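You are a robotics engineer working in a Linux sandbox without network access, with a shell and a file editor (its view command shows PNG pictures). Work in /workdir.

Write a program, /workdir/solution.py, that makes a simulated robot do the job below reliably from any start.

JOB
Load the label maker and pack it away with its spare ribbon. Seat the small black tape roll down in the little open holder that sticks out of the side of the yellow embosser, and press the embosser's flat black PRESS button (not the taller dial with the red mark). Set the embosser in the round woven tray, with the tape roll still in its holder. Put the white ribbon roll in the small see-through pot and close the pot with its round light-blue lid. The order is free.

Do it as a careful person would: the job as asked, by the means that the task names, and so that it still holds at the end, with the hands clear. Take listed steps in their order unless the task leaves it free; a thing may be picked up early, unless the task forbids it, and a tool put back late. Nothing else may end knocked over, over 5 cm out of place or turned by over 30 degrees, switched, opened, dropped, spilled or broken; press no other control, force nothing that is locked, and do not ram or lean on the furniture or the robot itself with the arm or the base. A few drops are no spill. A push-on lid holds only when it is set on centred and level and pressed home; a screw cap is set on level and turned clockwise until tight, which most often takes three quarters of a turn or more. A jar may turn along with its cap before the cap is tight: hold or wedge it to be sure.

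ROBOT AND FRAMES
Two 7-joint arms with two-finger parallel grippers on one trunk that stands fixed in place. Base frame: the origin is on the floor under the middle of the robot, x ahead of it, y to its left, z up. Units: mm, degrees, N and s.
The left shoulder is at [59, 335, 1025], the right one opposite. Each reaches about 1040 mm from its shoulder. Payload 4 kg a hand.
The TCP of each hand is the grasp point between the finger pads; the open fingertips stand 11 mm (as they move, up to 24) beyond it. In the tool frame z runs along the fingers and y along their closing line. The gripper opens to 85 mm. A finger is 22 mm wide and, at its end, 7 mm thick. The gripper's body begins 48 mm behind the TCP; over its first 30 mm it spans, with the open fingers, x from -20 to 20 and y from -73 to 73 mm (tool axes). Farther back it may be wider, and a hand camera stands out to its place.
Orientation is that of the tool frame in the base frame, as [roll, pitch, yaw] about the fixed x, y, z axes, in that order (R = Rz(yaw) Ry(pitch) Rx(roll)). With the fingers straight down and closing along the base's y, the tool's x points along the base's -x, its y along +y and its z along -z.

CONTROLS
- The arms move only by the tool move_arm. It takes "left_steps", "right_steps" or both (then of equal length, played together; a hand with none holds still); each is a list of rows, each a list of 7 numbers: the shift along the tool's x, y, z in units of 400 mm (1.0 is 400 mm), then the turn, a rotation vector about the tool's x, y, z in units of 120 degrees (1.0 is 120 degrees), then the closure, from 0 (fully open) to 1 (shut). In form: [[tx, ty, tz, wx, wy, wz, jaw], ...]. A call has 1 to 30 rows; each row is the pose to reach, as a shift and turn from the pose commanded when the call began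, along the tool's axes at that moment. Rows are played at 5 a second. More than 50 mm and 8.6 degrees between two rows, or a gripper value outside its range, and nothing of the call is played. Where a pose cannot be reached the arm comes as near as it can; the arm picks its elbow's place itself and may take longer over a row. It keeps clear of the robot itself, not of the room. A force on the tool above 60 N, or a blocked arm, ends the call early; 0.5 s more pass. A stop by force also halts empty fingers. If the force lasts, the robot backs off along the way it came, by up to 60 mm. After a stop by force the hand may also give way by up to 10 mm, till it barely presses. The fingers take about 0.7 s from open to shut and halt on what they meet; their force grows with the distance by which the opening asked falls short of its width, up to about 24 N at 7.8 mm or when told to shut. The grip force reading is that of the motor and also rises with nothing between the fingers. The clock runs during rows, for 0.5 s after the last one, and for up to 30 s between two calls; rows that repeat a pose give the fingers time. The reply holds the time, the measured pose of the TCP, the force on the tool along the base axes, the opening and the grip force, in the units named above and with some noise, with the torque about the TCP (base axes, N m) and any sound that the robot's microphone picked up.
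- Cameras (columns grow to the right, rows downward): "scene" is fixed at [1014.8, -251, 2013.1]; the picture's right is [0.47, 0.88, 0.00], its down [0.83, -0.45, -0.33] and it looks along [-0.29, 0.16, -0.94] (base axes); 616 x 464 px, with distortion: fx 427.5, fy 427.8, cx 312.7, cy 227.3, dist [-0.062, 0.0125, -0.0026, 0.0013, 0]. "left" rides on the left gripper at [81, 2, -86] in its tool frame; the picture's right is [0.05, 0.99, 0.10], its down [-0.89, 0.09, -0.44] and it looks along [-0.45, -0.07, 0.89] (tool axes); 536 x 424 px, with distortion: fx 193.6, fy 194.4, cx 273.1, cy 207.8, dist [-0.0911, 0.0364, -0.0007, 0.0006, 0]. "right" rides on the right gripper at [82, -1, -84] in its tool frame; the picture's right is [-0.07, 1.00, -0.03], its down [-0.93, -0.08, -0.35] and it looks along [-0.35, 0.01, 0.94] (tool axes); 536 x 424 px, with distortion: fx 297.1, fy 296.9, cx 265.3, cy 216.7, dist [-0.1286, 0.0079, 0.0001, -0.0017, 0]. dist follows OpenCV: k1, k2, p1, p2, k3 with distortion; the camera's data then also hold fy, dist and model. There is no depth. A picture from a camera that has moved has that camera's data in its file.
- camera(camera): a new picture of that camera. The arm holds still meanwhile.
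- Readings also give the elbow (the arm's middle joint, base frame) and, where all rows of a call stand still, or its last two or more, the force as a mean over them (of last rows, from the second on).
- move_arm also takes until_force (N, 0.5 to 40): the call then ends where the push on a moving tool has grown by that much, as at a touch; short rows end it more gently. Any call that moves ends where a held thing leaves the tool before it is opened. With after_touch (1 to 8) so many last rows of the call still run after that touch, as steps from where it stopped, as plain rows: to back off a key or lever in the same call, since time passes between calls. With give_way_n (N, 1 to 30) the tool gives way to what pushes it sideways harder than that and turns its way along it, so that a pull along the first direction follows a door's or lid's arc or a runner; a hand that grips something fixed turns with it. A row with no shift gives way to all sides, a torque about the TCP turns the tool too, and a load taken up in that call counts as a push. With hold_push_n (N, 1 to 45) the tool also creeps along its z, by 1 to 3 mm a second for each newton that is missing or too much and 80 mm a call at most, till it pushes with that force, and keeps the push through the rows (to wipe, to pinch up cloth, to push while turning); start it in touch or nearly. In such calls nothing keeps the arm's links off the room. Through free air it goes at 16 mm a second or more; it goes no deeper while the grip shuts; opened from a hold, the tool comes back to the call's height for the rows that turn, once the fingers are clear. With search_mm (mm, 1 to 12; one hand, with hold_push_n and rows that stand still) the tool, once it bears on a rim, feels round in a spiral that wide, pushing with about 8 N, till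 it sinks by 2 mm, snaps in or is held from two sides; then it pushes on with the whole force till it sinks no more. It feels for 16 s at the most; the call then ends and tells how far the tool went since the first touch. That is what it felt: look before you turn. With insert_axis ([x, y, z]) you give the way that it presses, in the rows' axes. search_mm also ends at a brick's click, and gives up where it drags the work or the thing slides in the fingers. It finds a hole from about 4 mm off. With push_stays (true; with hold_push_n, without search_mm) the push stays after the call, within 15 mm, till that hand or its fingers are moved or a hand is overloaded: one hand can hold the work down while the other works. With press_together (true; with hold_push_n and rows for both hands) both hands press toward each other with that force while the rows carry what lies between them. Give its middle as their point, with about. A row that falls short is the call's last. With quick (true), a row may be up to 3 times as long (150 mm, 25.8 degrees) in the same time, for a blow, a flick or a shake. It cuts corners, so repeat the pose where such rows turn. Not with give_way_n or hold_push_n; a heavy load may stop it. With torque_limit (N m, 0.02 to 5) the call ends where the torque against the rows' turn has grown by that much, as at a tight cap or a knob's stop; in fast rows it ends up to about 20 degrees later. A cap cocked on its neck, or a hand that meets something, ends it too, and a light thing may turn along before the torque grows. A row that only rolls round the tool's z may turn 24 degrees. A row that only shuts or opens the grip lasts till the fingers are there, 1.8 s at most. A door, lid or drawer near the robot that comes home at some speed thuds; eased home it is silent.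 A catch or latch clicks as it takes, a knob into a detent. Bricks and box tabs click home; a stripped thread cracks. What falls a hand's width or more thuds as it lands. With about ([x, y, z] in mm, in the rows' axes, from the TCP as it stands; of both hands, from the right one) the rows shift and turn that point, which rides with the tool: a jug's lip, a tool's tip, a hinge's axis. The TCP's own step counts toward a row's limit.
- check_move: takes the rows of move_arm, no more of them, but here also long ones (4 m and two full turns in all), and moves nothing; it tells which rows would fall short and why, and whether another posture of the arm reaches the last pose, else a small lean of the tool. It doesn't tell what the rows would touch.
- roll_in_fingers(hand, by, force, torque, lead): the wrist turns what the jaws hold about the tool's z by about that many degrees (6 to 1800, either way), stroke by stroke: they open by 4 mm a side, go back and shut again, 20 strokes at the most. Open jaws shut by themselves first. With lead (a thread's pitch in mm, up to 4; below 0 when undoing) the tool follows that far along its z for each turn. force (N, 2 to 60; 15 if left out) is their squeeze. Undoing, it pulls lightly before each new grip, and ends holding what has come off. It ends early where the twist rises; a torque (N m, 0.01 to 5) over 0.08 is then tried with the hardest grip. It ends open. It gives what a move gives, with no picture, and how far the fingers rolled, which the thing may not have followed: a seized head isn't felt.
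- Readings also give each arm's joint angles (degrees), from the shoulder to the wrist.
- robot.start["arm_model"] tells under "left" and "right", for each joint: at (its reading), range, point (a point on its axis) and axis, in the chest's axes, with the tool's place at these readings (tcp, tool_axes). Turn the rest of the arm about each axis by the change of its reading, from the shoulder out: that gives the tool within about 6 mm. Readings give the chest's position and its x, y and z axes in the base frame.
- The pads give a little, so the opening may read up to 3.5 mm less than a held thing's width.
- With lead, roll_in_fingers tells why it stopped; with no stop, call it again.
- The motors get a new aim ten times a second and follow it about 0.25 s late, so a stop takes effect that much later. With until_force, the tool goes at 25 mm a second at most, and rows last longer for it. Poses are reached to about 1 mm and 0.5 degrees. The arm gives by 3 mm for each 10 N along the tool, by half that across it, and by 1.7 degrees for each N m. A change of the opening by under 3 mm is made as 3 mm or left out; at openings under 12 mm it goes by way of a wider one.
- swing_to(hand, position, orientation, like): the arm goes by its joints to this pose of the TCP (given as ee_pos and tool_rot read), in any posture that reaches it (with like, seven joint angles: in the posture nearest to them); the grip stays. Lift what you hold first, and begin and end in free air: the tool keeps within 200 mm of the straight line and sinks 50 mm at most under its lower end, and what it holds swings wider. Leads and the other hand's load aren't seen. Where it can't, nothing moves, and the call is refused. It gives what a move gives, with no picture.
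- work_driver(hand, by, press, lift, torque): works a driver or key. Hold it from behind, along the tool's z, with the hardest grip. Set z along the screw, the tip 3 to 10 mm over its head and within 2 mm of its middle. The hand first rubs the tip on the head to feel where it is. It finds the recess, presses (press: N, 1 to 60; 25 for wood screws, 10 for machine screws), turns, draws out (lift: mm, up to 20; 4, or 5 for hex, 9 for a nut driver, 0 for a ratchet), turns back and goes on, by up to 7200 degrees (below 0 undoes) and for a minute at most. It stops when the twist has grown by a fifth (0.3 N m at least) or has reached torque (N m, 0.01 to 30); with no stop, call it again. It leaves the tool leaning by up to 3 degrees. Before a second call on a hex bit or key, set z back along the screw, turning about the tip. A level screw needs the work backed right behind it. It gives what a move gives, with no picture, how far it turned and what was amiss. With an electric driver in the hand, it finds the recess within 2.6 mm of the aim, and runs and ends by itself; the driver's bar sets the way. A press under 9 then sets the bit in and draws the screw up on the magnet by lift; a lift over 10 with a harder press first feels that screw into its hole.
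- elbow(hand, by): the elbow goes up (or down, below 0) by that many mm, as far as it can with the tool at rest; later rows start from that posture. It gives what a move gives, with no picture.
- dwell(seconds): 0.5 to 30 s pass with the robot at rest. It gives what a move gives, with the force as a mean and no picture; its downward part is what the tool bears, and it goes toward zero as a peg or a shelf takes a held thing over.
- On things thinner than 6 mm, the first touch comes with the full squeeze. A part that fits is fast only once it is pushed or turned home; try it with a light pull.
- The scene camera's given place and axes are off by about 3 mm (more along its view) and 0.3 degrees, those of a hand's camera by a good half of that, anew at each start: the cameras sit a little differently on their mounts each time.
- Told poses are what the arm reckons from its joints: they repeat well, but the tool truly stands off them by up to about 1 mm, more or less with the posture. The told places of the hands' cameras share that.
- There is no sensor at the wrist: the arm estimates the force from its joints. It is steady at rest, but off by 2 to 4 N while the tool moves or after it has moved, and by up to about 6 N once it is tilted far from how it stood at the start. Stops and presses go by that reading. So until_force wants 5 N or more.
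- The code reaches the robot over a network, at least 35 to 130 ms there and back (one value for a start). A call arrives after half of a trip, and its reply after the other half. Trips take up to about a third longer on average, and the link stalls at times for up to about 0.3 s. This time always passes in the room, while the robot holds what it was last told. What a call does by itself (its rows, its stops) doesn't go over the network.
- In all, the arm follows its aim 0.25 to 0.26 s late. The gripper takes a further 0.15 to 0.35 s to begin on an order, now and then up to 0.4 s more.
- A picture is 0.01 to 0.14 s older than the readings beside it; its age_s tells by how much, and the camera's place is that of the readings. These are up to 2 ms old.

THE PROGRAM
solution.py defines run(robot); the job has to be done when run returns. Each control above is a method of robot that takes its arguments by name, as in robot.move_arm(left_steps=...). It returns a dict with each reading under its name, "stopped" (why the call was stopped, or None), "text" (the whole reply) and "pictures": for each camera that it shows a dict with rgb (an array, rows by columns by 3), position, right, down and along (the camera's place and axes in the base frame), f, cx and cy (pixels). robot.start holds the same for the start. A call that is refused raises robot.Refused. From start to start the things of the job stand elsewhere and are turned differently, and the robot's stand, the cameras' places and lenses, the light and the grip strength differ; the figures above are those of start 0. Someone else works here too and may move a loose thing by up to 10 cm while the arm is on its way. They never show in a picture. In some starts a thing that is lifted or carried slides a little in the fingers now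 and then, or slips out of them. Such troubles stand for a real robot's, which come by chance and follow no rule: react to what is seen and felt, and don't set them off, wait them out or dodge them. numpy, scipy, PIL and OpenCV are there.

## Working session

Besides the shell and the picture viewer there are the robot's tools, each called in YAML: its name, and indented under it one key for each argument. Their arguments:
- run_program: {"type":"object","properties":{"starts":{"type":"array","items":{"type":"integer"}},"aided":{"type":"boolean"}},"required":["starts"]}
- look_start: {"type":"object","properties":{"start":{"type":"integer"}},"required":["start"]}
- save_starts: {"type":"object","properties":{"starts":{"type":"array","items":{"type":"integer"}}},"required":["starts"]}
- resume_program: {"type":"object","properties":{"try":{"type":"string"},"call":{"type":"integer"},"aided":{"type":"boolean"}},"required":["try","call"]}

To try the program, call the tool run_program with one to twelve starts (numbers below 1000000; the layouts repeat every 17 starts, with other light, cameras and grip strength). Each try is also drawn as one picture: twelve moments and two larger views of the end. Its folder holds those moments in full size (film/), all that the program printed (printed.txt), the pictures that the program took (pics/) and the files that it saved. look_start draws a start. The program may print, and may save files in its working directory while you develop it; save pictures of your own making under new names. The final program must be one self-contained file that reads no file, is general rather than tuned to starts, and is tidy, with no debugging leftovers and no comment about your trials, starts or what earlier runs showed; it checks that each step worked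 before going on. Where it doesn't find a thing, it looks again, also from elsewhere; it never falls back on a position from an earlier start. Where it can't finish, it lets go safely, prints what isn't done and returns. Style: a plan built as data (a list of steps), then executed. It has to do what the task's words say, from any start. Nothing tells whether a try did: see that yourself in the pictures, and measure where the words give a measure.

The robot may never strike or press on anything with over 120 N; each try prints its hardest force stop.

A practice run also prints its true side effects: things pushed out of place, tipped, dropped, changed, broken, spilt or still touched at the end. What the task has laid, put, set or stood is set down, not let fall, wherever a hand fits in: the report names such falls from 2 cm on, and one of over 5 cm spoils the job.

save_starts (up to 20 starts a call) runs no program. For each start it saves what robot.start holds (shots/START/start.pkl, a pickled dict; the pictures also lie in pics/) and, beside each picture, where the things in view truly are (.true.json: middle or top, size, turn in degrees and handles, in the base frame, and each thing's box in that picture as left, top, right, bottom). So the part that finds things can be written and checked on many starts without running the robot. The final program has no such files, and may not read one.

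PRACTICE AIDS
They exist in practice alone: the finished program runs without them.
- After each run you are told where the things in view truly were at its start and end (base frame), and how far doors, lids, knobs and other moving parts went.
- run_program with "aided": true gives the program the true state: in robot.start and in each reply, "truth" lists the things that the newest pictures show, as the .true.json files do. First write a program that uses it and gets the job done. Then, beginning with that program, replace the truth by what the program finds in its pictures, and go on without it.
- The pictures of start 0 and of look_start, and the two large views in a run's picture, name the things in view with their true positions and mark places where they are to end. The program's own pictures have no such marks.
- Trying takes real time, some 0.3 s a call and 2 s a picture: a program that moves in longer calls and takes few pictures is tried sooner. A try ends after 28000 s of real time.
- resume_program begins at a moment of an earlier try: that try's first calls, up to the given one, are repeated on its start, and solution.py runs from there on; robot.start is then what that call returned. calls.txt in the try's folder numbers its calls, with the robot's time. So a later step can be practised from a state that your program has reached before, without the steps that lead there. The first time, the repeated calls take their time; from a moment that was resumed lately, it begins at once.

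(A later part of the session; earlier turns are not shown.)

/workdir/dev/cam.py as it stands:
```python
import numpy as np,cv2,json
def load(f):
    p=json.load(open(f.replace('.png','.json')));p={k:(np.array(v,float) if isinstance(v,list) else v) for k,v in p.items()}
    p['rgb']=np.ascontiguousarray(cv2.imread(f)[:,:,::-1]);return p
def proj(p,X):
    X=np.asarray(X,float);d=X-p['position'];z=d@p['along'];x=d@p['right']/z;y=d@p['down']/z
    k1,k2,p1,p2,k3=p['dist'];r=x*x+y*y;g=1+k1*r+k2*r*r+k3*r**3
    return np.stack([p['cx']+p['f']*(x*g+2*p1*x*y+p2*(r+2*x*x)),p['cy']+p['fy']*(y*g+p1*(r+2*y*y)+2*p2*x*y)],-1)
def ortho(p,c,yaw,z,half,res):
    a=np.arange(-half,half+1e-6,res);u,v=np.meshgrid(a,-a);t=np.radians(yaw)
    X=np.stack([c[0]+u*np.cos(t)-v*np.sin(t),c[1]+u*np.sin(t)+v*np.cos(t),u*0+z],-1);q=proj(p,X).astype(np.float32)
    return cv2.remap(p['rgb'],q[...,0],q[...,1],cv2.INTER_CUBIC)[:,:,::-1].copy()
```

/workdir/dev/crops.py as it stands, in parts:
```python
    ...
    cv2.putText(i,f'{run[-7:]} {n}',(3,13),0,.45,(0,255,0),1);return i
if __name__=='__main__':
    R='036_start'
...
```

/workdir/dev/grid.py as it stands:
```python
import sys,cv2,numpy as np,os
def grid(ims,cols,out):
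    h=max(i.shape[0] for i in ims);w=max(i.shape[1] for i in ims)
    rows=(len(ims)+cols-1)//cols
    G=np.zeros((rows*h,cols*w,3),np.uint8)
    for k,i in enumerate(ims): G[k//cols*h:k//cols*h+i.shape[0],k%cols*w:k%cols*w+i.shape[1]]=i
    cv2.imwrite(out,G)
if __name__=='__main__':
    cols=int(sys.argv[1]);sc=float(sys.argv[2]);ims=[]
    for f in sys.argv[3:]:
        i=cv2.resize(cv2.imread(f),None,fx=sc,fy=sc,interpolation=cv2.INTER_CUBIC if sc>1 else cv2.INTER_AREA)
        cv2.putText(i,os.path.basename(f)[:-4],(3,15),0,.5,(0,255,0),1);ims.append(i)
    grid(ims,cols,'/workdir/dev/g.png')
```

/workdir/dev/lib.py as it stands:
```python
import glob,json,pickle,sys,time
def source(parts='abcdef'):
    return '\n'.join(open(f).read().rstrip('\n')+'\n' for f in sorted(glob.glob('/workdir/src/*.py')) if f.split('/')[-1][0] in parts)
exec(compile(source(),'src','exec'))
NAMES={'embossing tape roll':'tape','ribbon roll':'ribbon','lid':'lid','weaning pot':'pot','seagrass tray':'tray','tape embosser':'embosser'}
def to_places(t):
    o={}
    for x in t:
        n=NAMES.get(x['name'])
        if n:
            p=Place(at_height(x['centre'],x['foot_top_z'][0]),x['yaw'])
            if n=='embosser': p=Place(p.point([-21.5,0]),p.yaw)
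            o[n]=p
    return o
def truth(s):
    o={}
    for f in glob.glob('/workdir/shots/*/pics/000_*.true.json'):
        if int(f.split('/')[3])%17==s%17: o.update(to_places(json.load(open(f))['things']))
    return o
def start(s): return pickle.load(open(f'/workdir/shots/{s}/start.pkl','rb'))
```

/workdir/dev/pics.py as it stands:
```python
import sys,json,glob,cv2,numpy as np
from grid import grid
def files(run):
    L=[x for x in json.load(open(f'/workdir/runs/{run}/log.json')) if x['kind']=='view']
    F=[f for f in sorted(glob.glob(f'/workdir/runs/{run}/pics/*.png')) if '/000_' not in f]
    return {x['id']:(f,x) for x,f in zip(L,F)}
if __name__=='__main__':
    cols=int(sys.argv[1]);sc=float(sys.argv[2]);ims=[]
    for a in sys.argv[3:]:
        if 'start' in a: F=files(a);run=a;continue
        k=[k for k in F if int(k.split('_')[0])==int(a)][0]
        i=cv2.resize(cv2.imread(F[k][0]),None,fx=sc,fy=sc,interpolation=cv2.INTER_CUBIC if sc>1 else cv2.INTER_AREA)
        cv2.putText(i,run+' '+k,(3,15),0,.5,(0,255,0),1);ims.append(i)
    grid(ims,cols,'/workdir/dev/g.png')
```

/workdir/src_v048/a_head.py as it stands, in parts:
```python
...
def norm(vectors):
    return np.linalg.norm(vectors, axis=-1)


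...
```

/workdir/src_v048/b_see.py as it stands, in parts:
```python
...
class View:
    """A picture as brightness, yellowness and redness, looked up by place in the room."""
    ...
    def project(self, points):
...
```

run_program:
  starts: [116,117,118,119,120,121,122,123,124,125,126,127]

```text
start 116: the program ran to its end; ended at 255 s after 141 calls; force stops 0; side effects: none; picture: runs/049_start116/film.png
truly, at the start (base frame, mm): embossing tape roll middle [568.0, 194.0, 905.0], turned 79.0 degrees; tape embosser tape bay top [679.0, 49.0, 908.0], turned 94.0 degrees; tape embosser press button middle [658.0, -19.0, 948.0], slid to -0.0 (shut 0.0, open 3.0); tape embosser middle [702.0, 6.0, 922.0], turned 94.0 degrees; seagrass tray middle [710.0, -263.0, 923.0], turned -102.0 degrees; ribbon roll middle [602.0, -102.0, 909.0], turned -66.0 degrees; weaning pot middle [710.0, 249.0, 923.0], turned -98.0 degrees; lid middle [592.0, 302.0, 904.0], turned -55.0 degrees; stain brush middle [666.0, 377.0, 916.0], turned 18.0 degrees
truly, at the end (base frame, mm): embossing tape roll middle [668.0, -192.0, 921.0], turned -22.0 degrees; tape embosser tape bay top [670.0, -191.0, 914.0], turned 99.0 degrees; tape embosser press button middle [656.0, -260.0, 954.0], slid to -0.0 (shut 0.0, open 3.0); tape embosser middle [697.0, -232.0, 928.0], turned 99.0 degrees; seagrass tray middle [710.0, -262.0, 923.0], turned -102.0 degrees; weaning pot middle [711.0, 249.0, 923.0], turned -95.0 degrees; stained shirt middle [653.0, 531.0, 912.0], turned -94.0 degrees; stain brush middle [666.0, 377.0, 916.0], turned 18.0 degrees; lid middle [711.0, 249.0, 945.0], turned -109.0 degrees; tape embosser size wheel middle [735.0, -247.0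, 961.0], turned to 0.0 degrees (shut 0.0, open 180.0); worn sock middle [816.0, 598.0, 902.0], its own corners [[786.0, 683.0, 902.0], [773.0, 523.0, 902.0], [841.0, 513.0, 902.0], [854.0, 673.0, 902.0]], 100% lying open
truly, parts that move: tape embosser press button slides from 0 (shut) to 3 (open) mm: -0 at the start, -0 to 3 on the way, -0 at the end; tape embosser size wheel turns from 0 (shut) to 180 (open) degrees: 0 at the start, 0 to 0 on the way, 0 at the end; sorting island colours bin turns from 0 (shut) to 38 (open) degrees: -0 at the start, -0 to -0 on the way, -0 at the end; sorting island darks bin turns from 0 (shut) to 38 (open) degrees: -0 at the start, -0 to -0 on the way, -0 at the end; sorting island whites bin turns from 0 (shut) to 38 (open) degrees: -0 at the start, -0 to -0 on the way, -0 at the end
Done: the arms are ready
Done: the counter's height is known
Done: the left camera is trued up
Done: the right camera is trued up
Done: the embosser stands in the tray
Done: the tape roll sits in its holder
Done: the PRESS button has been pressed
Done: the ribbon roll lies in the pot
Done: the pot is closed with its lid

start 117: the program ran to its end; ended at 340 s after 183 calls; force stops 0; side effects: none; picture: runs/049_start117/film.png
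truly, at the start (base frame, mm): embossing tape roll middle [728.0, 144.0, 913.0], turned 89.0 degrees; tape embosser tape bay top [835.0, -34.0, 916.0], turned -86.0 degrees; tape embosser press button middle [855.0, 34.0, 956.0], slid to -0.0 (shut 0.0, open 3.0); tape embosser middle [812.0, 9.0, 930.0], turned -86.0 degrees; seagrass tray middle [779.0, -277.0, 931.0], turned 174.0 degrees; ribbon roll middle [627.0, -86.0, 917.0], turned 72.0 degrees; weaning pot middle [635.0, 43.0, 931.0], turned 165.0 degrees; stain brush middle [594.0, 392.0, 924.0], turned 36.0 degrees; stained shirt middle [644.0, 602.0, 920.0], turned -86.0 degrees
truly, at the end (base frame, mm): embossing tape roll middle [831.0, -328.0, 929.0], turned 148.0 degrees; tape embosser tape bay top [833.0, -325.0, 922.0], turned -100.0 degrees; tape embosser press button middle [869.0, -264.0, 962.0], slid to -0.0 (shut 0.0, open 3.0); tape embosser middle [821.0, -278.0, 936.0], turned -100.0 degrees; seagrass tray middle [842.0, -265.0, 931.0], turned 174.0 degrees; weaning pot middle [634.0, 43.0, 931.0], turned 171.0 degrees; stain brush middle [594.0, 392.0, 924.0], turned 36.0 degrees; stained shirt middle [644.0, 602.0, 920.0], turned -86.0 degrees; worn sock middle [817.0, 450.0, 910.0], its own corners [[779.0, 532.0, 910.0], [781.0, 371.0, 910.0], [850.0, 368.0, 910.0], [848.0, 529.0, 910.0]], 100% lying open; worn sock middle [807.0, 640.0, 910.0], its own corners [[777.0, 724.0, 910.0], [765.0, 564.0, 910.0], [834.0, 555.0, 910.0], [845.0, 715.0, 910.0]], 100% lying open
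truly, parts that move: tape embosser press button slides from 0 (shut) to 3 (open) mm: -0 at the start, -0 to 3 on the way, -0 at the end; tape embosser size wheel turns from 0 (shut) to 180 (open) degrees: 0 at the start, 0 to 0 on the way, 0 at the end; sorting island colours bin turns from 0 (shut) to 38 (open) degrees: -0 at the start, -0 to -0 on the way, -0 at the end; trouser press start button slides from 0 (shut) to 3 (open) mm: -0 at the start, -0 to -0 on the way, -0 at the end; sorting island darks bin turns from 0 (shut) to 38 (open) degrees: -0 at the start, -0 to -0 on the way, -0 at the end
Setback: the tray seems to have been moved
Done: the arms are ready
Done: the counter's height is known
Done: the left camera is trued up
Done: the right camera is trued up
Done: the embosser stands in the tray
Done: the tape roll sits in its holder
Done: the PRESS button has been pressed
Done: the ribbon roll lies in the pot
Done: the pot is closed with its lid

start 118: the program ran to its end; ended at 249 s after 146 calls; force stops 0; side effects: none; picture: runs/049_start118/film.png
truly, at the start (base frame, mm): embossing tape roll middle [636.0, 39.0, 911.0], turned -146.0 degrees; tape embosser tape bay top [875.0, 34.0, 914.0], turned -85.0 degrees; tape embosser press button middle [893.0, 102.0, 953.0], slid to -0.0 (shut 0.0, open 3.0); tape embosser middle [850.0, 77.0, 927.0], turned -85.0 degrees; seagrass tray middle [737.0, -281.0, 929.0], turned -69.0 degrees; ribbon roll middle [669.0, 242.0, 915.0], turned 49.0 degrees; weaning pot middle [657.0, 152.0, 928.0], turned 98.0 degrees
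truly, at the end (base frame, mm): embossing tape roll middle [724.0, -338.0, 927.0], turned -89.0 degrees; tape embosser tape bay top [725.0, -340.0, 920.0], turned -100.0 degrees; tape embosser press button middle [762.0, -279.0, 959.0], slid to -0.0 (shut 0.0, open 3.0); tape embosser middle [714.0, -292.0, 933.0], turned -100.0 degrees; seagrass tray middle [737.0, -281.0, 929.0], turned -69.0 degrees; weaning pot middle [659.0, 153.0, 928.0], turned 99.0 degrees; stained shirt middle [665.0, 623.0, 917.0], turned -89.0 degrees; stain brush middle [710.0, 468.0, 922.0], turned 32.0 degrees; tape embosser size wheel middle [683.0, -265.0, 967.0], turned to 0.0 degrees (shut 0.0, open 180.0)
truly, parts that move: tape embosser press button slides from 0 (shut) to 3 (open) mm: -0 at the start, -0 to 3 on the way, -0 at the end; tape embosser size wheel turns from 0 (shut) to 180 (open) degrees: 0 at the start, 0 to 0 on the way, 0 at the end; sorting island whites bin turns from 0 (shut) to 38 (open) degrees: -0 at the start, -0 to -0 on the way, -0 at the end; sorting island colours bin turns from 0 (shut) to 38 (open) degrees: -0 at the start, -0 to -0 on the way, -0 at the end
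Done: the arms are ready
Done: the counter's height is known
Done: the left camera is trued up
Done: the right camera is trued up
Done: the embosser stands in the tray
Done: the tape roll sits in its holder
Done: the PRESS button has been pressed
Done: the ribbon roll lies in the pot
Done: the pot is closed with its lid

start 119: the program ran to its end; ended at 260 s after 147 calls; force stops 0; side effects: none; picture: runs/049_start119/film.png
truly, at the start (base frame, mm): embossing tape roll middle [639.0, -203.0, 910.0], turned 17.0 degrees; tape embosser tape bay top [825.0, -166.0, 913.0], turned -105.0 degrees; tape embosser press button middle [866.0, -108.0, 953.0], slid to -0.0 (shut 0.0, open 3.0); tape embosser middle [817.0, -118.0, 927.0], turned -105.0 degrees; seagrass tray middle [725.0, -442.0, 928.0], turned -8.0 degrees; ribbon roll middle [641.0, -70.0, 914.0], turned 81.0 degrees; weaning pot middle [815.0, 263.0, 928.0], turned 95.0 degrees; lid middle [689.0, 242.0, 909.0], turned -123.0 degrees; tape embosser size wheel middle [788.0, -88.0, 960.0], turned to 0.0 degrees (shut 0.0, open 180.0); stain brush middle [722.0, 342.0, 921.0], turned 13.0 degrees
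truly, at the end (base frame, mm): embossing tape roll middle [705.0, -504.0, 926.0], turned 81.0 degrees; tape embosser tape bay top [704.0, -503.0, 919.0], turned -110.0 degrees; tape embosser press button middle [750.0, -449.0, 959.0], slid to -0.0 (shut 0.0, open 3.0); tape embosser middle [701.0, -454.0, 933.0], turned -110.0 degrees; seagrass tray middle [724.0, -441.0, 928.0], turned -8.0 degrees; weaning pot middle [811.0, 256.0, 928.0], turned 93.0 degrees; tape embosser size wheel middle [675.0, -422.0, 966.0], turned to 0.0 degrees (shut 0.0, open 180.0); stained shirt middle [738.0, 490.0, 917.0], turned -92.0 degrees; stain brush middle [722.0, 342.0, 921.0], turned 13.0 degrees
truly, parts that move: tape embosser press button slides from 0 (shut) to 3 (open) mm: -0 at the start, -0 to 3 on the way, -0 at the end; tape embosser size wheel turns from 0 (shut) to 180 (open) degrees: 0 at the start, 0 to 0 on the way, 0 at the end; sorting island colours bin turns from 0 (shut) to 38 (open) degrees: -0 at the start, -0 to -0 on the way, -0 at the end; sorting island darks bin turns from 0 (shut) to 38 (open) degrees: -0 at the start, -0 to -0 on the way, -0 at the end
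Done: the arms are ready
Done: the counter's height is known
Done: the left camera is trued up
Done: the right camera is trued up
Done: the embosser stands in the tray
Done: the tape roll sits in its holder
Done: the PRESS button has been pressed
Done: the ribbon roll lies in the pot
Done: the pot is closed with its lid

start 120: the program ran to its end; ended at 343 s after 192 calls; force stops 0; side effects: none; picture: runs/049_start120/film.png
truly, at the start (base frame, mm): embossing tape roll middle [664.0, -14.0, 905.0], turned -80.0 degrees; tape embosser tape bay top [848.0, 5.0, 908.0], turned -5.0 degrees; tape embosser press button middle [784.0, 35.0, 948.0], slid to -0.0 (shut 0.0, open 3.0); tape embosser middle [802.0, -11.0, 922.0], turned -5.0 degrees; seagrass tray middle [774.0, -291.0, 923.0], turned -3.0 degrees; ribbon roll middle [605.0, -9.0, 909.0], turned -93.0 degrees; weaning pot middle [609.0, 341.0, 923.0], turned -18.0 degrees; lid middle [643.0, 180.0, 904.0], turned -111.0 degrees
truly, at the end (base frame, mm): embossing tape roll middle [718.0, -235.0, 921.0], turned -159.0 degrees; tape embosser tape bay top [719.0, -238.0, 914.0], turned 108.0 degrees; tape embosser press button middle [716.0, -308.0, 954.0], slid to -0.0 (shut 0.0, open 3.0); tape embosser middle [752.0, -274.0, 928.0], turned 108.0 degrees; seagrass tray middle [774.0, -290.0, 923.0], turned -3.0 degrees; weaning pot middle [609.0, 340.0, 923.0], turned -17.0 degrees; lid middle [609.0, 340.0, 945.0], turned 170.0 degrees; stained shirt middle [709.0, 595.0, 912.0], turned -91.0 degrees; stain brush middle [716.0, 386.0, 916.0], turned 40.0 degrees
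truly, parts that move: tape embosser press button slides from 0 (shut) to 3 (open) mm: -0 at the start, -0 to 3 on the way, -0 at the end; sorting island whites bin turns from 0 (shut) to 38 (open) degrees: -0 at the start, -0 to -0 on the way, -0 at the end; tape embosser size wheel turns from 0 (shut) to 180 (open) degrees: 0 at the start, 0 to 0 on the way, 0 at the end; sorting island colours bin turns from 0 (shut) to 38 (open) degrees: -0 at the start, -0 to -0 on the way, -0 at the end
Setback: the embosser seems to have been moved
Setback: the lid is not in the fingers
Done: the arms are ready
Done: the counter's height is known
Done: the left camera is trued up
Done: the right camera is trued up
Done: the embosser stands in the tray
Done: the tape roll sits in its holder
Done: the PRESS button has been pressed
Done: the ribbon roll lies in the pot
Done: the pot is closed with its lid

start 121: the program ran to its end; ended at 236 s after 138 calls; force stops 0; side effects: none; picture: runs/049_start121/film.png
truly, at the start (base frame, mm): embossing tape roll middle [621.0, -11.0, 913.0], turned 77.0 degrees; tape embosser tape bay top [754.0, -113.0, 916.0], turned -97.0 degrees; tape embosser press button middle [787.0, -51.0, 955.0], slid to -0.0 (shut 0.0, open 3.0); tape embosser middle [740.0, -66.0, 929.0], turned -97.0 degrees; seagrass tray middle [720.0, -344.0, 931.0], turned 151.0 degrees; ribbon roll middle [568.0, 2.0, 917.0], turned -82.0 degrees; weaning pot middle [706.0, 107.0, 931.0], turned -123.0 degrees; lid middle [604.0, 169.0, 912.0], turned -109.0 degrees
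truly, at the end (base frame, mm): embossing tape roll middle [708.0, -404.0, 929.0], turned 147.0 degrees; tape embosser tape bay top [709.0, -405.0, 922.0], turned -101.0 degrees; tape embosser press button middle [745.0, -345.0, 961.0], slid to -0.0 (shut 0.0, open 3.0); tape embosser middle [697.0, -357.0, 935.0], turned -101.0 degrees; seagrass tray middle [720.0, -344.0, 931.0], turned 151.0 degrees; weaning pot middle [707.0, 107.0, 931.0], turned -122.0 degrees; stained shirt middle [688.0, 559.0, 919.0], turned -92.0 degrees; stain brush middle [662.0, 361.0, 924.0], turned 35.0 degrees; tape embosser size wheel middle [667.0, -330.0, 969.0], turned to 0.0 degrees (shut 0.0, open 180.0)
truly, parts that move: tape embosser press button slides from 0 (shut) to 3 (open) mm: -0 at the start, -0 to 3 on the way, -0 at the end; tape embosser size wheel turns from 0 (shut) to 180 (open) degrees: 0 at the start, 0 to 0 on the way, 0 at the end; sorting island colours bin turns from 0 (shut) to 38 (open) degrees: -0 at the start, -0 to -0 on the way, -0 at the end
Done: the arms are ready
Done: the counter's height is known
Done: the left camera is trued up
Done: the right camera is trued up
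Done: the embosser stands in the tray
Done: the tape roll sits in its holder
Done: the PRESS button has been pressed
Done: the ribbon roll lies in the pot
Done: the pot is closed with its lid

start 122: the program ran to its end; ended at 248 s after 142 calls; force stops 0; side effects: none; picture: runs/049_start122/film.png
truly, at the start (base frame, mm): embossing tape roll middle [698.0, 234.0, 907.0], turned -159.0 degrees; tape embosser tape bay top [837.0, 57.0, 910.0], turned -82.0 degrees; tape embosser press button middle [853.0, 126.0, 950.0], slid to -0.0 (shut 0.0, open 3.0); tape embosser middle [811.0, 99.0, 924.0], turned -82.0 degrees; seagrass tray middle [780.0, -171.0, 925.0], turned 110.0 degrees; ribbon roll middle [579.0, 203.0, 911.0], turned 120.0 degrees; weaning pot middle [715.0, 361.0, 925.0], turned -7.0 degrees; lid middle [640.0, 416.0, 906.0], turned -81.0 degrees; tape embosser size wheel middle [773.0, 115.0, 957.0], turned to 0.0 degrees (shut 0.0, open 180.0); stain brush middle [599.0, 497.0, 918.0], turned 60.0 degrees
truly, at the end (base frame, mm): embossing tape roll middle [769.0, -232.0, 923.0], turned -132.0 degrees; tape embosser tape bay top [767.0, -230.0, 916.0], turned -100.0 degrees; tape embosser press button middle [803.0, -169.0, 956.0], slid to -0.0 (shut 0.0, open 3.0); tape embosser middle [755.0, -182.0, 930.0], turned -100.0 degrees; seagrass tray middle [781.0, -170.0, 925.0], turned 111.0 degrees; weaning pot middle [714.0, 360.0, 925.0], turned -5.0 degrees; stain brush middle [599.0, 497.0, 918.0], turned 60.0 degrees; stained shirt middle [654.0, 672.0, 914.0], turned -84.0 degrees; lid middle [714.0, 360.0, 947.0], turned 33.0 degrees; worn sock middle [832.0, 526.0, 904.0], its own corners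 [[791.0, 607.0, 904.0], [800.0, 447.0, 904.0], [869.0, 446.0, 904.0], [860.0, 607.0, 904.0]], 100% lying open
truly, parts that move: tape embosser press button slides from 0 (shut) to 3 (open) mm: -0 at the start, -0 to 3 on the way, -0 at the end; tape embosser size wheel turns from 0 (shut) to 180 (open) degrees: 0 at the start, 0 to 0 on the way, 0 at the end; sorting island colours bin turns from 0 (shut) to 38 (open) degrees: -0 at the start, -0 to -0 on the way, -0 at the end; sorting island darks bin turns from 0 (shut) to 38 (open) degrees: -0 at the start, -0 to -0 on the way, -0 at the end; sorting island whites bin turns from 0 (shut) to 38 (open) degrees: -0 at the start, -0 to -0 on the way, -0 at the end
Done: the arms are ready
Done: the counter's height is known
Done: the left camera is trued up
Done: the right camera is trued up
Done: the embosser stands in the tray
Done: the tape roll sits in its holder
Done: the PRESS button has been pressed
Done: the ribbon roll lies in the pot
Done: the pot is closed with its lid

start 123: the program ran to its end; ended at 251 s after 149 calls; force stops 0; side effects: none; picture: runs/049_start123/film.png
truly, at the start (base frame, mm): embossing tape roll middle [588.0, -125.0, 906.0], turned 180.0 degrees; tape embosser tape bay top [812.0, -107.0, 909.0], turned -89.0 degrees; tape embosser press button middle [836.0, -41.0, 949.0], slid to -0.0 (shut 0.0, open 3.0); tape embosser middle [791.0, -63.0, 923.0], turned -89.0 degrees; seagrass tray middle [733.0, -300.0, 924.0], turned -94.0 degrees; ribbon roll middle [618.0, 145.0, 910.0], turned 138.0 degrees; weaning pot middle [718.0, 97.0, 924.0], turned 19.0 degrees; lid middle [645.0, 271.0, 905.0], turned -48.0 degrees; stain brush middle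 [610.0, 397.0, 917.0], turned 20.0 degrees; tape embosser size wheel middle [756.0, -42.0, 956.0], turned to 0.0 degrees (shut 0.0, open 180.0)
truly, at the end (base frame, mm): embossing tape roll middle [719.0, -362.0, 922.0], turned -90.0 degrees; tape embosser tape bay top [719.0, -362.0, 915.0], turned -101.0 degrees; tape embosser press button middle [756.0, -302.0, 955.0], slid to -0.0 (shut 0.0, open 3.0); tape embosser middle [708.0, -314.0, 929.0], turned -101.0 degrees; seagrass tray middle [732.0, -300.0, 924.0], turned -93.0 degrees; weaning pot middle [718.0, 97.0, 924.0], turned 24.0 degrees; stain brush middle [610.0, 397.0, 917.0], turned 20.0 degrees; stained shirt middle [637.0, 602.0, 913.0], turned -85.0 degrees; tape embosser size wheel middle [677.0, -287.0, 962.0], turned to 0.0 degrees (shut 0.0, open 180.0); worn sock middle [809.0, 471.0, 903.0], its own corners [[771.0, 553.0, 903.0], [774.0, 393.0, 903.0], [843.0, 390.0, 903.0], [840.0, 550.0, 903.0]], 100% lying open; worn sock middle [799.0, 661.0, 903.0], its own corners [[768.0, 745.0, 903.0], [757.0, 585.0, 903.0], [826.0, 577.0, 903.0], [836.0, 737.0, 903.0]], 100% lying open
truly, parts that move: tape embosser press button slides from 0 (shut) to 3 (open) mm: -0 at the start, -0 to 3 on the way, -0 at the end; tape embosser size wheel turns from 0 (shut) to 180 (open) degrees: 0 at the start, 0 to 0 on the way, 0 at the end; sorting island colours bin turns from 0 (shut) to 38 (open) degrees: -0 at the start, -0 to -0 on the way, -0 at the end
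Setback: the embosser seems to have been moved
Done: the arms are ready
Done: the counter's height is known
Done: the left camera is trued up
Done: the right camera is trued up
Done: the embosser stands in the tray
Done: the tape roll sits in its holder
Done: the PRESS button has been pressed
Done: the ribbon roll lies in the pot
Done: the pot is closed with its lid

start 124: the program ran to its end; ended at 280 s after 155 calls; force stops 0; side effects: none; picture: runs/049_start124/film.png
truly, at the start (base frame, mm): embossing tape roll middle [643.0, 202.0, 912.0], turned 101.0 degrees; tape embosser tape bay top [729.0, 125.0, 915.0], turned 100.0 degrees; tape embosser press button middle [717.0, 55.0, 954.0], slid to -0.0 (shut 0.0, open 3.0); tape embosser middle [757.0, 85.0, 928.0], turned 100.0 degrees; seagrass tray middle [731.0, -263.0, 930.0], turned -120.0 degrees; ribbon roll middle [619.0, 110.0, 916.0], turned 141.0 degrees; weaning pot middle [737.0, 233.0, 929.0], turned -17.0 degrees; lid middle [644.0, 377.0, 911.0], turned -127.0 degrees
truly, at the end (base frame, mm): embossing tape roll middle [687.0, -191.0, 928.0], turned -23.0 degrees; tape embosser tape bay top [690.0, -192.0, 921.0], turned 99.0 degrees; tape embosser press button middle [675.0, -261.0, 960.0], slid to -0.0 (shut 0.0, open 3.0); tape embosser middle [716.0, -233.0, 934.0], turned 99.0 degrees; seagrass tray middle [730.0, -261.0, 930.0], turned -120.0 degrees; stained shirt middle [713.0, 633.0, 918.0], turned -86.0 degrees; stain brush middle [733.0, 439.0, 923.0], turned -23.0 degrees; tape embosser size wheel middle [754.0, -249.0, 968.0], turned to 0.0 degrees (shut 0.0, open 180.0); lid middle [737.0, 234.0, 952.0], turned -139.0 degrees
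truly, parts that move: tape embosser press button slides from 0 (shut) to 3 (open) mm: -0 at the start, -0 to 3 on the way, -0 at the end; tape embosser size wheel turns from 0 (shut) to 180 (open) degrees: 0 at the start, 0 to 0 on the way, 0 at the end; sorting island colours bin turns from 0 (shut) to 38 (open) degrees: -0 at the start, -0 to -0 on the way, -0 at the end; sorting island darks bin turns from 0 (shut) to 38 (open) degrees: -0 at the start, -0 to -0 on the way, -0 at the end; sorting island whites bin turns from 0 (shut) to 38 (open) degrees: -0 at the start, -0 to -0 on the way, -0 at the end
Setback: the ribbon is not between the fingers
Done: the arms are ready
Done: the counter's height is known
Done: the left camera is trued up
Done: the right camera is trued up
Done: the embosser stands in the tray
Done: the tape roll sits in its holder
Done: the PRESS button has been pressed
Done: the ribbon roll lies in the pot
Done: the pot is closed with its lid

start 125: the program ran to its end; ended at 271 s after 158 calls; force stops 0; side effects: none; picture: runs/049_start125/film.png
truly, at the start (base frame, mm): embossing tape roll middle [539.0, 76.0, 912.0], turned 148.0 degrees; tape embosser tape bay top [716.0, 61.0, 915.0], turned 88.0 degrees; tape embosser press button middle [689.0, -4.0, 955.0], slid to -0.0 (shut 0.0, open 3.0); tape embosser middle [735.0, 16.0, 929.0], turned 88.0 degrees; seagrass tray middle [713.0, -256.0, 930.0], turned -104.0 degrees; ribbon roll middle [575.0, 163.0, 916.0], turned 97.0 degrees; weaning pot middle [719.0, 277.0, 930.0], turned 4.0 degrees; lid middle [568.0, 251.0, 911.0], turned -98.0 degrees
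truly, at the end (base frame, mm): embossing tape roll middle [677.0, -193.0, 928.0], turned 46.0 degrees; tape embosser tape bay top [679.0, -193.0, 921.0], turned 90.0 degrees; tape embosser press button middle [654.0, -259.0, 961.0], slid to -0.0 (shut 0.0, open 3.0); tape embosser middle [699.0, -238.0, 935.0], turned 90.0 degrees; seagrass tray middle [713.0, -256.0, 930.0], turned -103.0 degrees; stained shirt middle [612.0, 559.0, 919.0], turned -96.0 degrees; stain brush middle [647.0, 382.0, 923.0], turned 17.0 degrees; lid middle [721.0, 280.0, 953.0], turned -122.0 degrees; worn sock middle [783.0, 596.0, 910.0], its own corners [[754.0, 681.0, 909.0], [740.0, 522.0, 909.0], [808.0, 511.0, 909.0], [822.0, 671.0, 909.0]], 100% lying open; tape embosser size wheel middle [734.0, -259.0, 968.0], turned to 0.0 degrees (shut 0.0, open 180.0); worn sock middle [790.0, 406.0, 910.0], its own corners [[753.0, 489.0, 909.0], [753.0, 328.0, 909.0], [822.0, 324.0, 909.0], [822.0, 485.0, 909.0]], 100% lying open
truly, parts that move: tape embosser press button slides from 0 (shut) to 3 (open) mm: -0 at the start, -0 to 3 on the way, -0 at the end; sorting island whites bin turns from 0 (shut) to 38 (open) degrees: -0 at the start, -0 to -0 on the way, -0 at the end; tape embosser size wheel turns from 0 (shut) to 180 (open) degrees: 0 at the start, 0 to 0 on the way, 0 at the end; sorting island darks bin turns from 0 (shut) to 38 (open) degrees: -0 at the start, -0 to -0 on the way, -0 at the end; sorting island colours bin turns from 0 (shut) to 38 (open) degrees: -0 at the start, -0 to -0 on the way, -0 at the end
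Setback: the lid is not in the fingers
Done: the arms are ready
Done: the counter's height is known
Done: the left camera is trued up
Done: the right camera is trued up
Done: the embosser stands in the tray
Done: the tape roll sits in its holder
Done: the PRESS button has been pressed
Done: the ribbon roll lies in the pot
Done: the pot is closed with its lid

start 126: the program ran to its end; ended at 261 s after 151 calls; force stops 0; side effects: none; picture: runs/049_start126/film.png
truly, at the start (base frame, mm): embossing tape roll middle [662.0, 65.0, 907.0], turned -22.0 degrees; tape embosser tape bay top [760.0, 48.0, 910.0], turned 100.0 degrees; tape embosser press button middle [747.0, -21.0, 949.0], slid to -0.0 (shut 0.0, open 3.0); tape embosser middle [787.0, 8.0, 923.0], turned 100.0 degrees; seagrass tray middle [733.0, -245.0, 925.0], turned 97.0 degrees; ribbon roll middle [623.0, 18.0, 911.0], turned -118.0 degrees; weaning pot middle [642.0, 199.0, 924.0], turned -85.0 degrees; lid middle [605.0, 332.0, 905.0], turned -88.0 degrees
truly, at the end (base frame, mm): embossing tape roll middle [682.0, -194.0, 923.0], turned -137.0 degrees; tape embosser tape bay top [682.0, -194.0, 916.0], turned 99.0 degrees; tape embosser press button middle [668.0, -263.0, 955.0], slid to -0.0 (shut 0.0, open 3.0); tape embosser middle [709.0, -235.0, 929.0], turned 99.0 degrees; seagrass tray middle [727.0, -251.0, 925.0], turned 97.0 degrees; stained shirt middle [653.0, 619.0, 913.0], turned -80.0 degrees; stain brush middle [697.0, 424.0, 918.0], turned -45.0 degrees; lid middle [643.0, 199.0, 947.0], turned 179.0 degrees; tape embosser size wheel middle [747.0, -250.0, 963.0], turned to 0.0 degrees (shut 0.0, open 180.0)
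truly, parts that move: tape embosser press button slides from 0 (shut) to 3 (open) mm: -0 at the start, -0 to 3 on the way, -0 at the end; sorting island whites bin turns from 0 (shut) to 38 (open) degrees: -0 at the start, -0 to -0 on the way, -0 at the end; tape embosser size wheel turns from 0 (shut) to 180 (open) degrees: 0 at the start, 0 to 0 on the way, 0 at the end; sorting island darks bin turns from 0 (shut) to 38 (open) degrees: -0 at the start, -0 to -0 on the way, -0 at the end; sorting island colours bin turns from 0 (shut) to 38 (open) degrees: -0 at the start, -0 to -0 on the way, -0 at the end
Done: the arms are ready
Done: the counter's height is known
Done: the left camera is trued up
Done: the right camera is trued up
Done: the embosser stands in the tray
Done: the tape roll sits in its holder
Done: the PRESS button has been pressed
Done: the ribbon roll lies in the pot
Done: the pot is closed with its lid

start 127: the program ran to its end; ended at 272 s after 157 calls; force stops 0; side effects: none; picture: runs/049_start127/film.png
truly, at the start (base frame, mm): embossing tape roll middle [606.0, -128.0, 915.0], turned -47.0 degrees; tape embosser tape bay top [773.0, -149.0, 918.0], turned -28.0 degrees; tape embosser press button middle [726.0, -96.0, 957.0], slid to -0.0 (shut 0.0, open 3.0); tape embosser middle [724.0, -146.0, 931.0], turned -28.0 degrees; seagrass tray middle [698.0, -408.0, 933.0], turned -82.0 degrees; ribbon roll middle [569.0, -187.0, 919.0], turned 113.0 degrees; weaning pot middle [715.0, 219.0, 933.0], turned -127.0 degrees; lid middle [615.0, 121.0, 914.0], turned -123.0 degrees; stain brush middle [576.0, 295.0, 926.0], turned -2.0 degrees; tape embosser size wheel middle [689.0, -167.0, 965.0], turned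 to 0.0 degrees (shut 0.0, open 180.0)
truly, at the end (base frame, mm): embossing tape roll middle [761.0, -420.0, 931.0], turned -78.0 degrees; tape embosser tape bay top [761.0, -421.0, 924.0], turned -10.0 degrees; tape embosser press button middle [701.0, -384.0, 963.0], slid to -0.0 (shut 0.0, open 3.0); tape embosser middle [714.0, -432.0, 937.0], turned -10.0 degrees; seagrass tray middle [699.0, -408.0, 933.0], turned -82.0 degrees; weaning pot middle [716.0, 218.0, 933.0], turned -128.0 degrees; stained shirt middle [642.0, 535.0, 921.0], turned -86.0 degrees; tape embosser size wheel middle [687.0, -463.0, 971.0], turned to 0.0 degrees (shut 0.0, open 180.0); stain brush middle [576.0, 295.0, 926.0], turned -2.0 degrees; worn sock middle [813.0, 530.0, 912.0], its own corners [[788.0, 617.0, 912.0], [765.0, 458.0, 912.0], [833.0, 444.0, 912.0], [856.0, 603.0, 912.0]], 100% lying open; lid middle [716.0, 218.0, 955.0], turned -112.0 degrees
truly, parts that move: tape embosser press button slides from 0 (shut) to 3 (open) mm: -0 at the start, -0 to 3 on the way, -0 at the end; tape embosser size wheel turns from 0 (shut) to 180 (open) degrees: 0 at the start, 0 to 0 on the way, 0 at the end; sorting island colours bin turns from 0 (shut) to 38 (open) degrees: -0 at the start, -0 to -0 on the way, -0 at the end
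Setback: the embosser seems to have been moved
Done: the arms are ready
Done: the counter's height is known
Done: the left camera is trued up
Done: the right camera is trued up
Done: the embosser stands in the tray
Done: the tape roll sits in its holder
Done: the PRESS button has been pressed
Done: the ribbon roll lies in the pot
Done: the pot is closed with its lid
```

```bash
cd /workdir/dev; cat > t25.py <<'E'
from draw import *
import os
pots={115:(750,348,921),116:(711,249,923),117:(634,43,931),118:(659,153,928),119:(811,256,928),120:(609,340,923),121:(707,107,931),122:(714,360,925),123:(718,97,924),124:(737,234,929),125:(721,280,930),126:(643,199,924),127:(716,218,933)}
def crop(f,p,r,tag,size=150):
    v=View(load(f));p=np.array(p,float);c=v.project(p);half=r*v.picture['f']/norm(p-v.position);k=size/2/half
    im=cv2.warpAffine(np.ascontiguousarray(v.picture['rgb'][:,:,::-1]).astype(np.uint8),np.array([[k,0,size/2-k*c[0]],[0,k,size/2-k*c[1]]]),(size,size),flags=cv2.INTER_CUBIC)
    cv2.putText(im,tag,(2,12),0,.42,(0,0,255),1);return im
if __name__=='__main__':
  ims=[]
  for s,p in pots.items():
    d=glob.glob(f'../runs/04[89]_start{s}')[0];F=sorted(glob.glob(d+'/pics/*.png'))
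    sc=[f for f in F if 'scene' in f];h=[f for f in F if 'scene' not in f]
    ims+=[crop(sc[-2],p,60,f'{s} before lid'),crop(h[-1],np.add(p,[0,0,20]),60,'last hand'),crop(sc[-1],p,60,'end')]
  grid(ims,9,'g.png')
E
python t25.py; for s in 120 124 125; do ls ../runs/049_start$s/pics | grep png | tail -26 | tr '\n' ' '; echo; done
```

```text
111_scene.png 113_right.png 116_right.png 121_right.png 124_right.png 131_right.png 134_scene.png 136_right.png 145_scene.png 147_left.png 150_left.png 155_left.png 158_left.png 164_left.png 167_scene.png 169_left.png 172_left.png 177_left.png 180_scene.png 182_left.png 185_left.png 190_left.png 193_left.png 207_left.png 209_left.png 222_scene.png 
068_right.png 070_scene.png 072_right.png 076_right.png 081_right.png 085_right.png 092_right.png 094_scene.png 096_right.png 107_scene.png 109_left.png 113_left.png 116_scene.png 118_left.png 121_left.png 126_left.png 129_left.png 136_left.png 138_scene.png 140_left.png 143_left.png 148_left.png 151_left.png 166_left.png 168_left.png 183_scene.png 
069_scene.png 071_right.png 075_right.png 080_right.png 084_right.png 091_right.png 094_scene.png 096_right.png 106_scene.png 108_left.png 112_left.png 116_left.png 119_left.png 126_left.png 129_scene.png 131_left.png 134_left.png 139_left.png 142_scene.png 144_left.png 147_left.png 152_left.png 155_left.png 170_left.png 172_left.png 188_scene.png 
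```

View /workdir/dev/g.png

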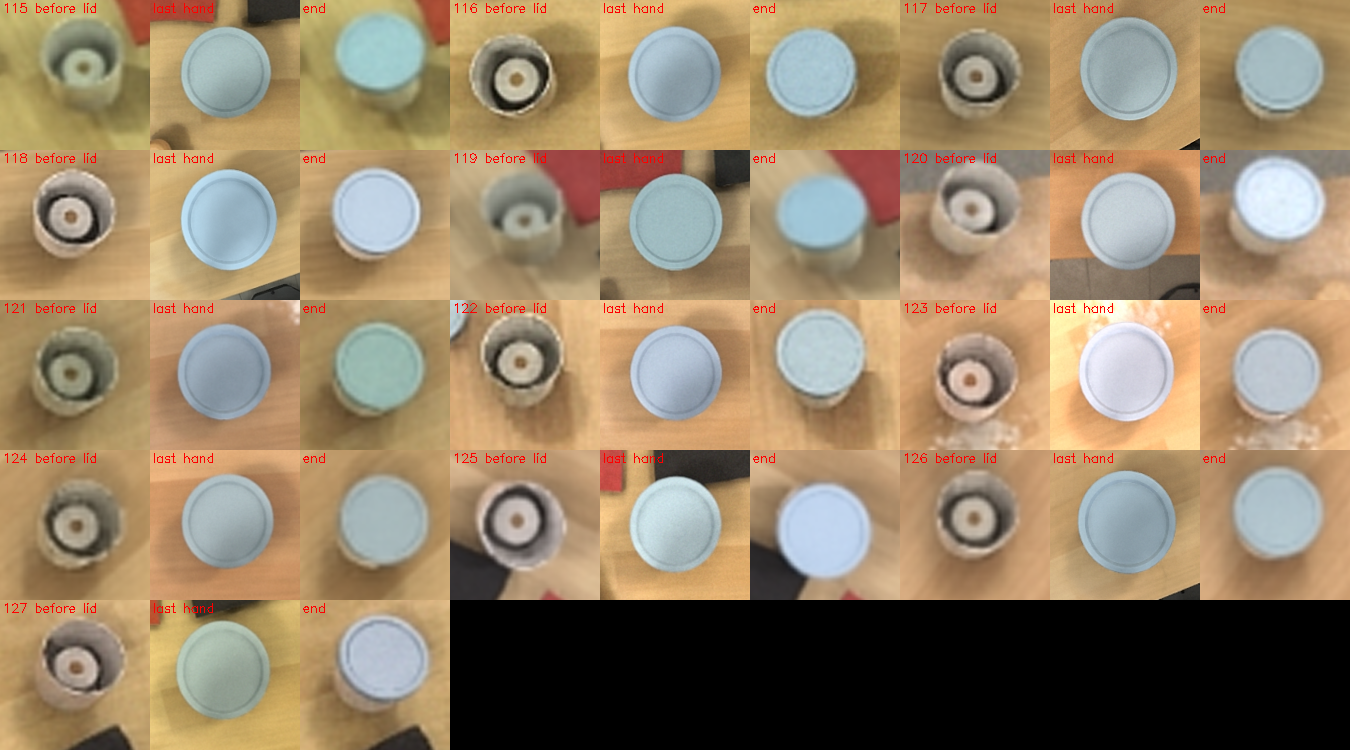

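```bash
cd /workdir/dev; cat > t26.py <<'E'
from t25 import *
ims=[]
def P(s,n): return glob.glob(f'../runs/049_start{s}/pics/{n:03d}_*.png')[0]
def full(s,n):
    im=cv2.resize(cv2.imread(P(s,n)),(300,300));cv2.putText(im,f'{s} {n}',(2,12),0,.42,(0,0,255),1);return im
ims+=[crop(P(120,167),(650,230,905),170,'120 167',300),full(120,172),full(120,177),crop(P(120,180),(650,230,905),170,'120 180',300)]
ims+=[crop(P(125,129),(640,250,905),170,'125 129',300),full(125,134),full(125,139),crop(P(125,142),(640,250,905),170,'125 142',300)]
ims+=[crop(P(124,107),(640,150,905),170,'124 107',300),full(124,109),full(124,113),crop(P(124,116),(640,150,905),170,'124 116',300)]
grid(ims,4,'g.png')
ims=[]
for s,p in ((117,(790,-150,905)),(120,(790,-100,905)),(123,(770,-120,905)),(127,(720,-220,905))):
    sc=sorted(glob.glob(f'../runs/049_start{s}/pics/*scene.png'))
    ims+=[crop(f,p,290,f'{s} {f[-13:-10]}',260) for f in sc[4:8]]
grid(ims,4,'h.png')
E
python t26.py
```

```text
(no output)
```

View /workdir/dev/g.png

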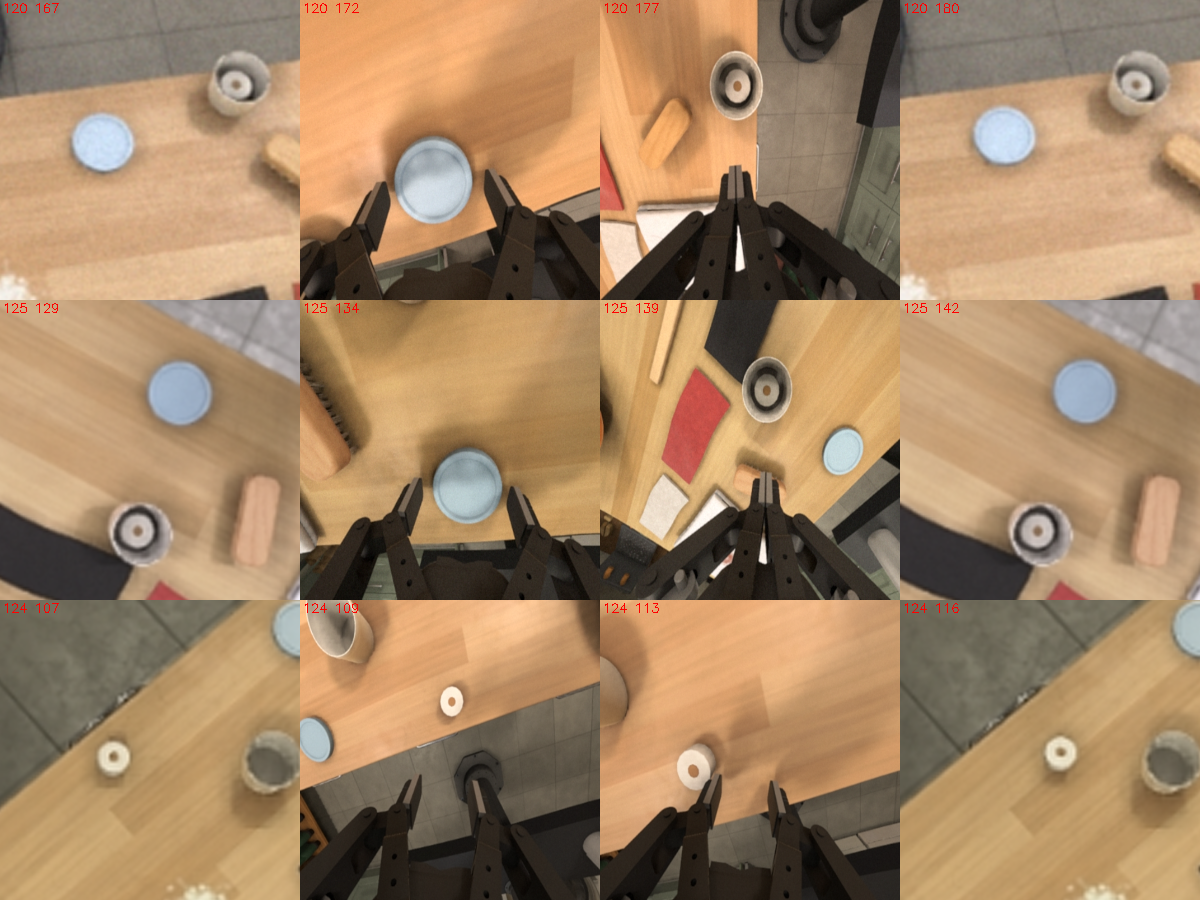

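View /workdir/dev/h.png

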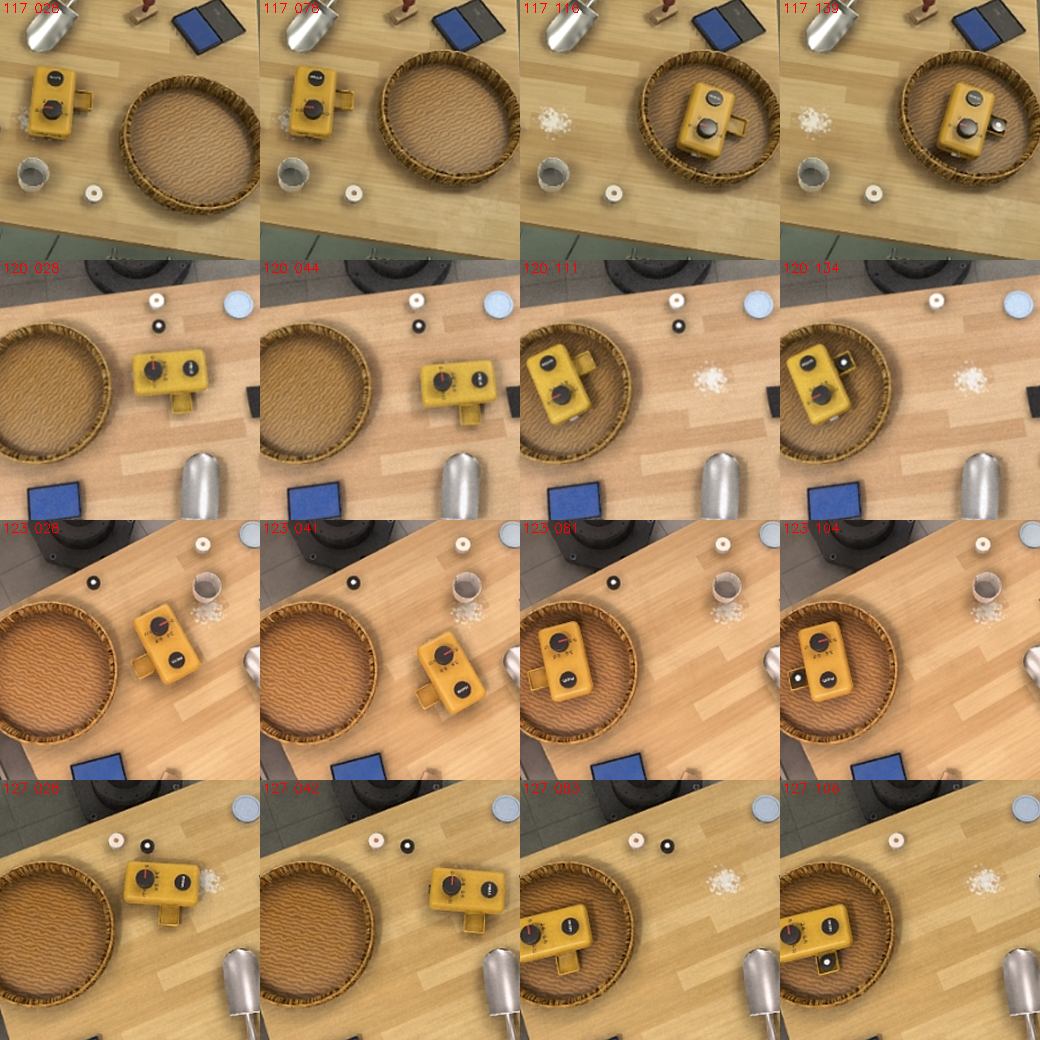

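```bash
cd /workdir; sed -n '172,178p' runs/049_start120/calls.txt; sed -n '134,140p' runs/049_start125/calls.txt; cmp solution.py runs/049_start120/solution.py && echo same
```

```text
172 311.1 s move_arm
173 312.7 s move_arm
174 318.5 s move_arm
175 319.7 s move_arm
176 321.0 s move_arm
177 322.0 s move_arm
178 322.1 s camera
134 232.5 s move_arm
135 233.9 s move_arm
136 235.5 s move_arm
137 241.3 s move_arm
138 242.4 s move_arm
139 243.8 s move_arm
140 245.0 s move_arm
same
```

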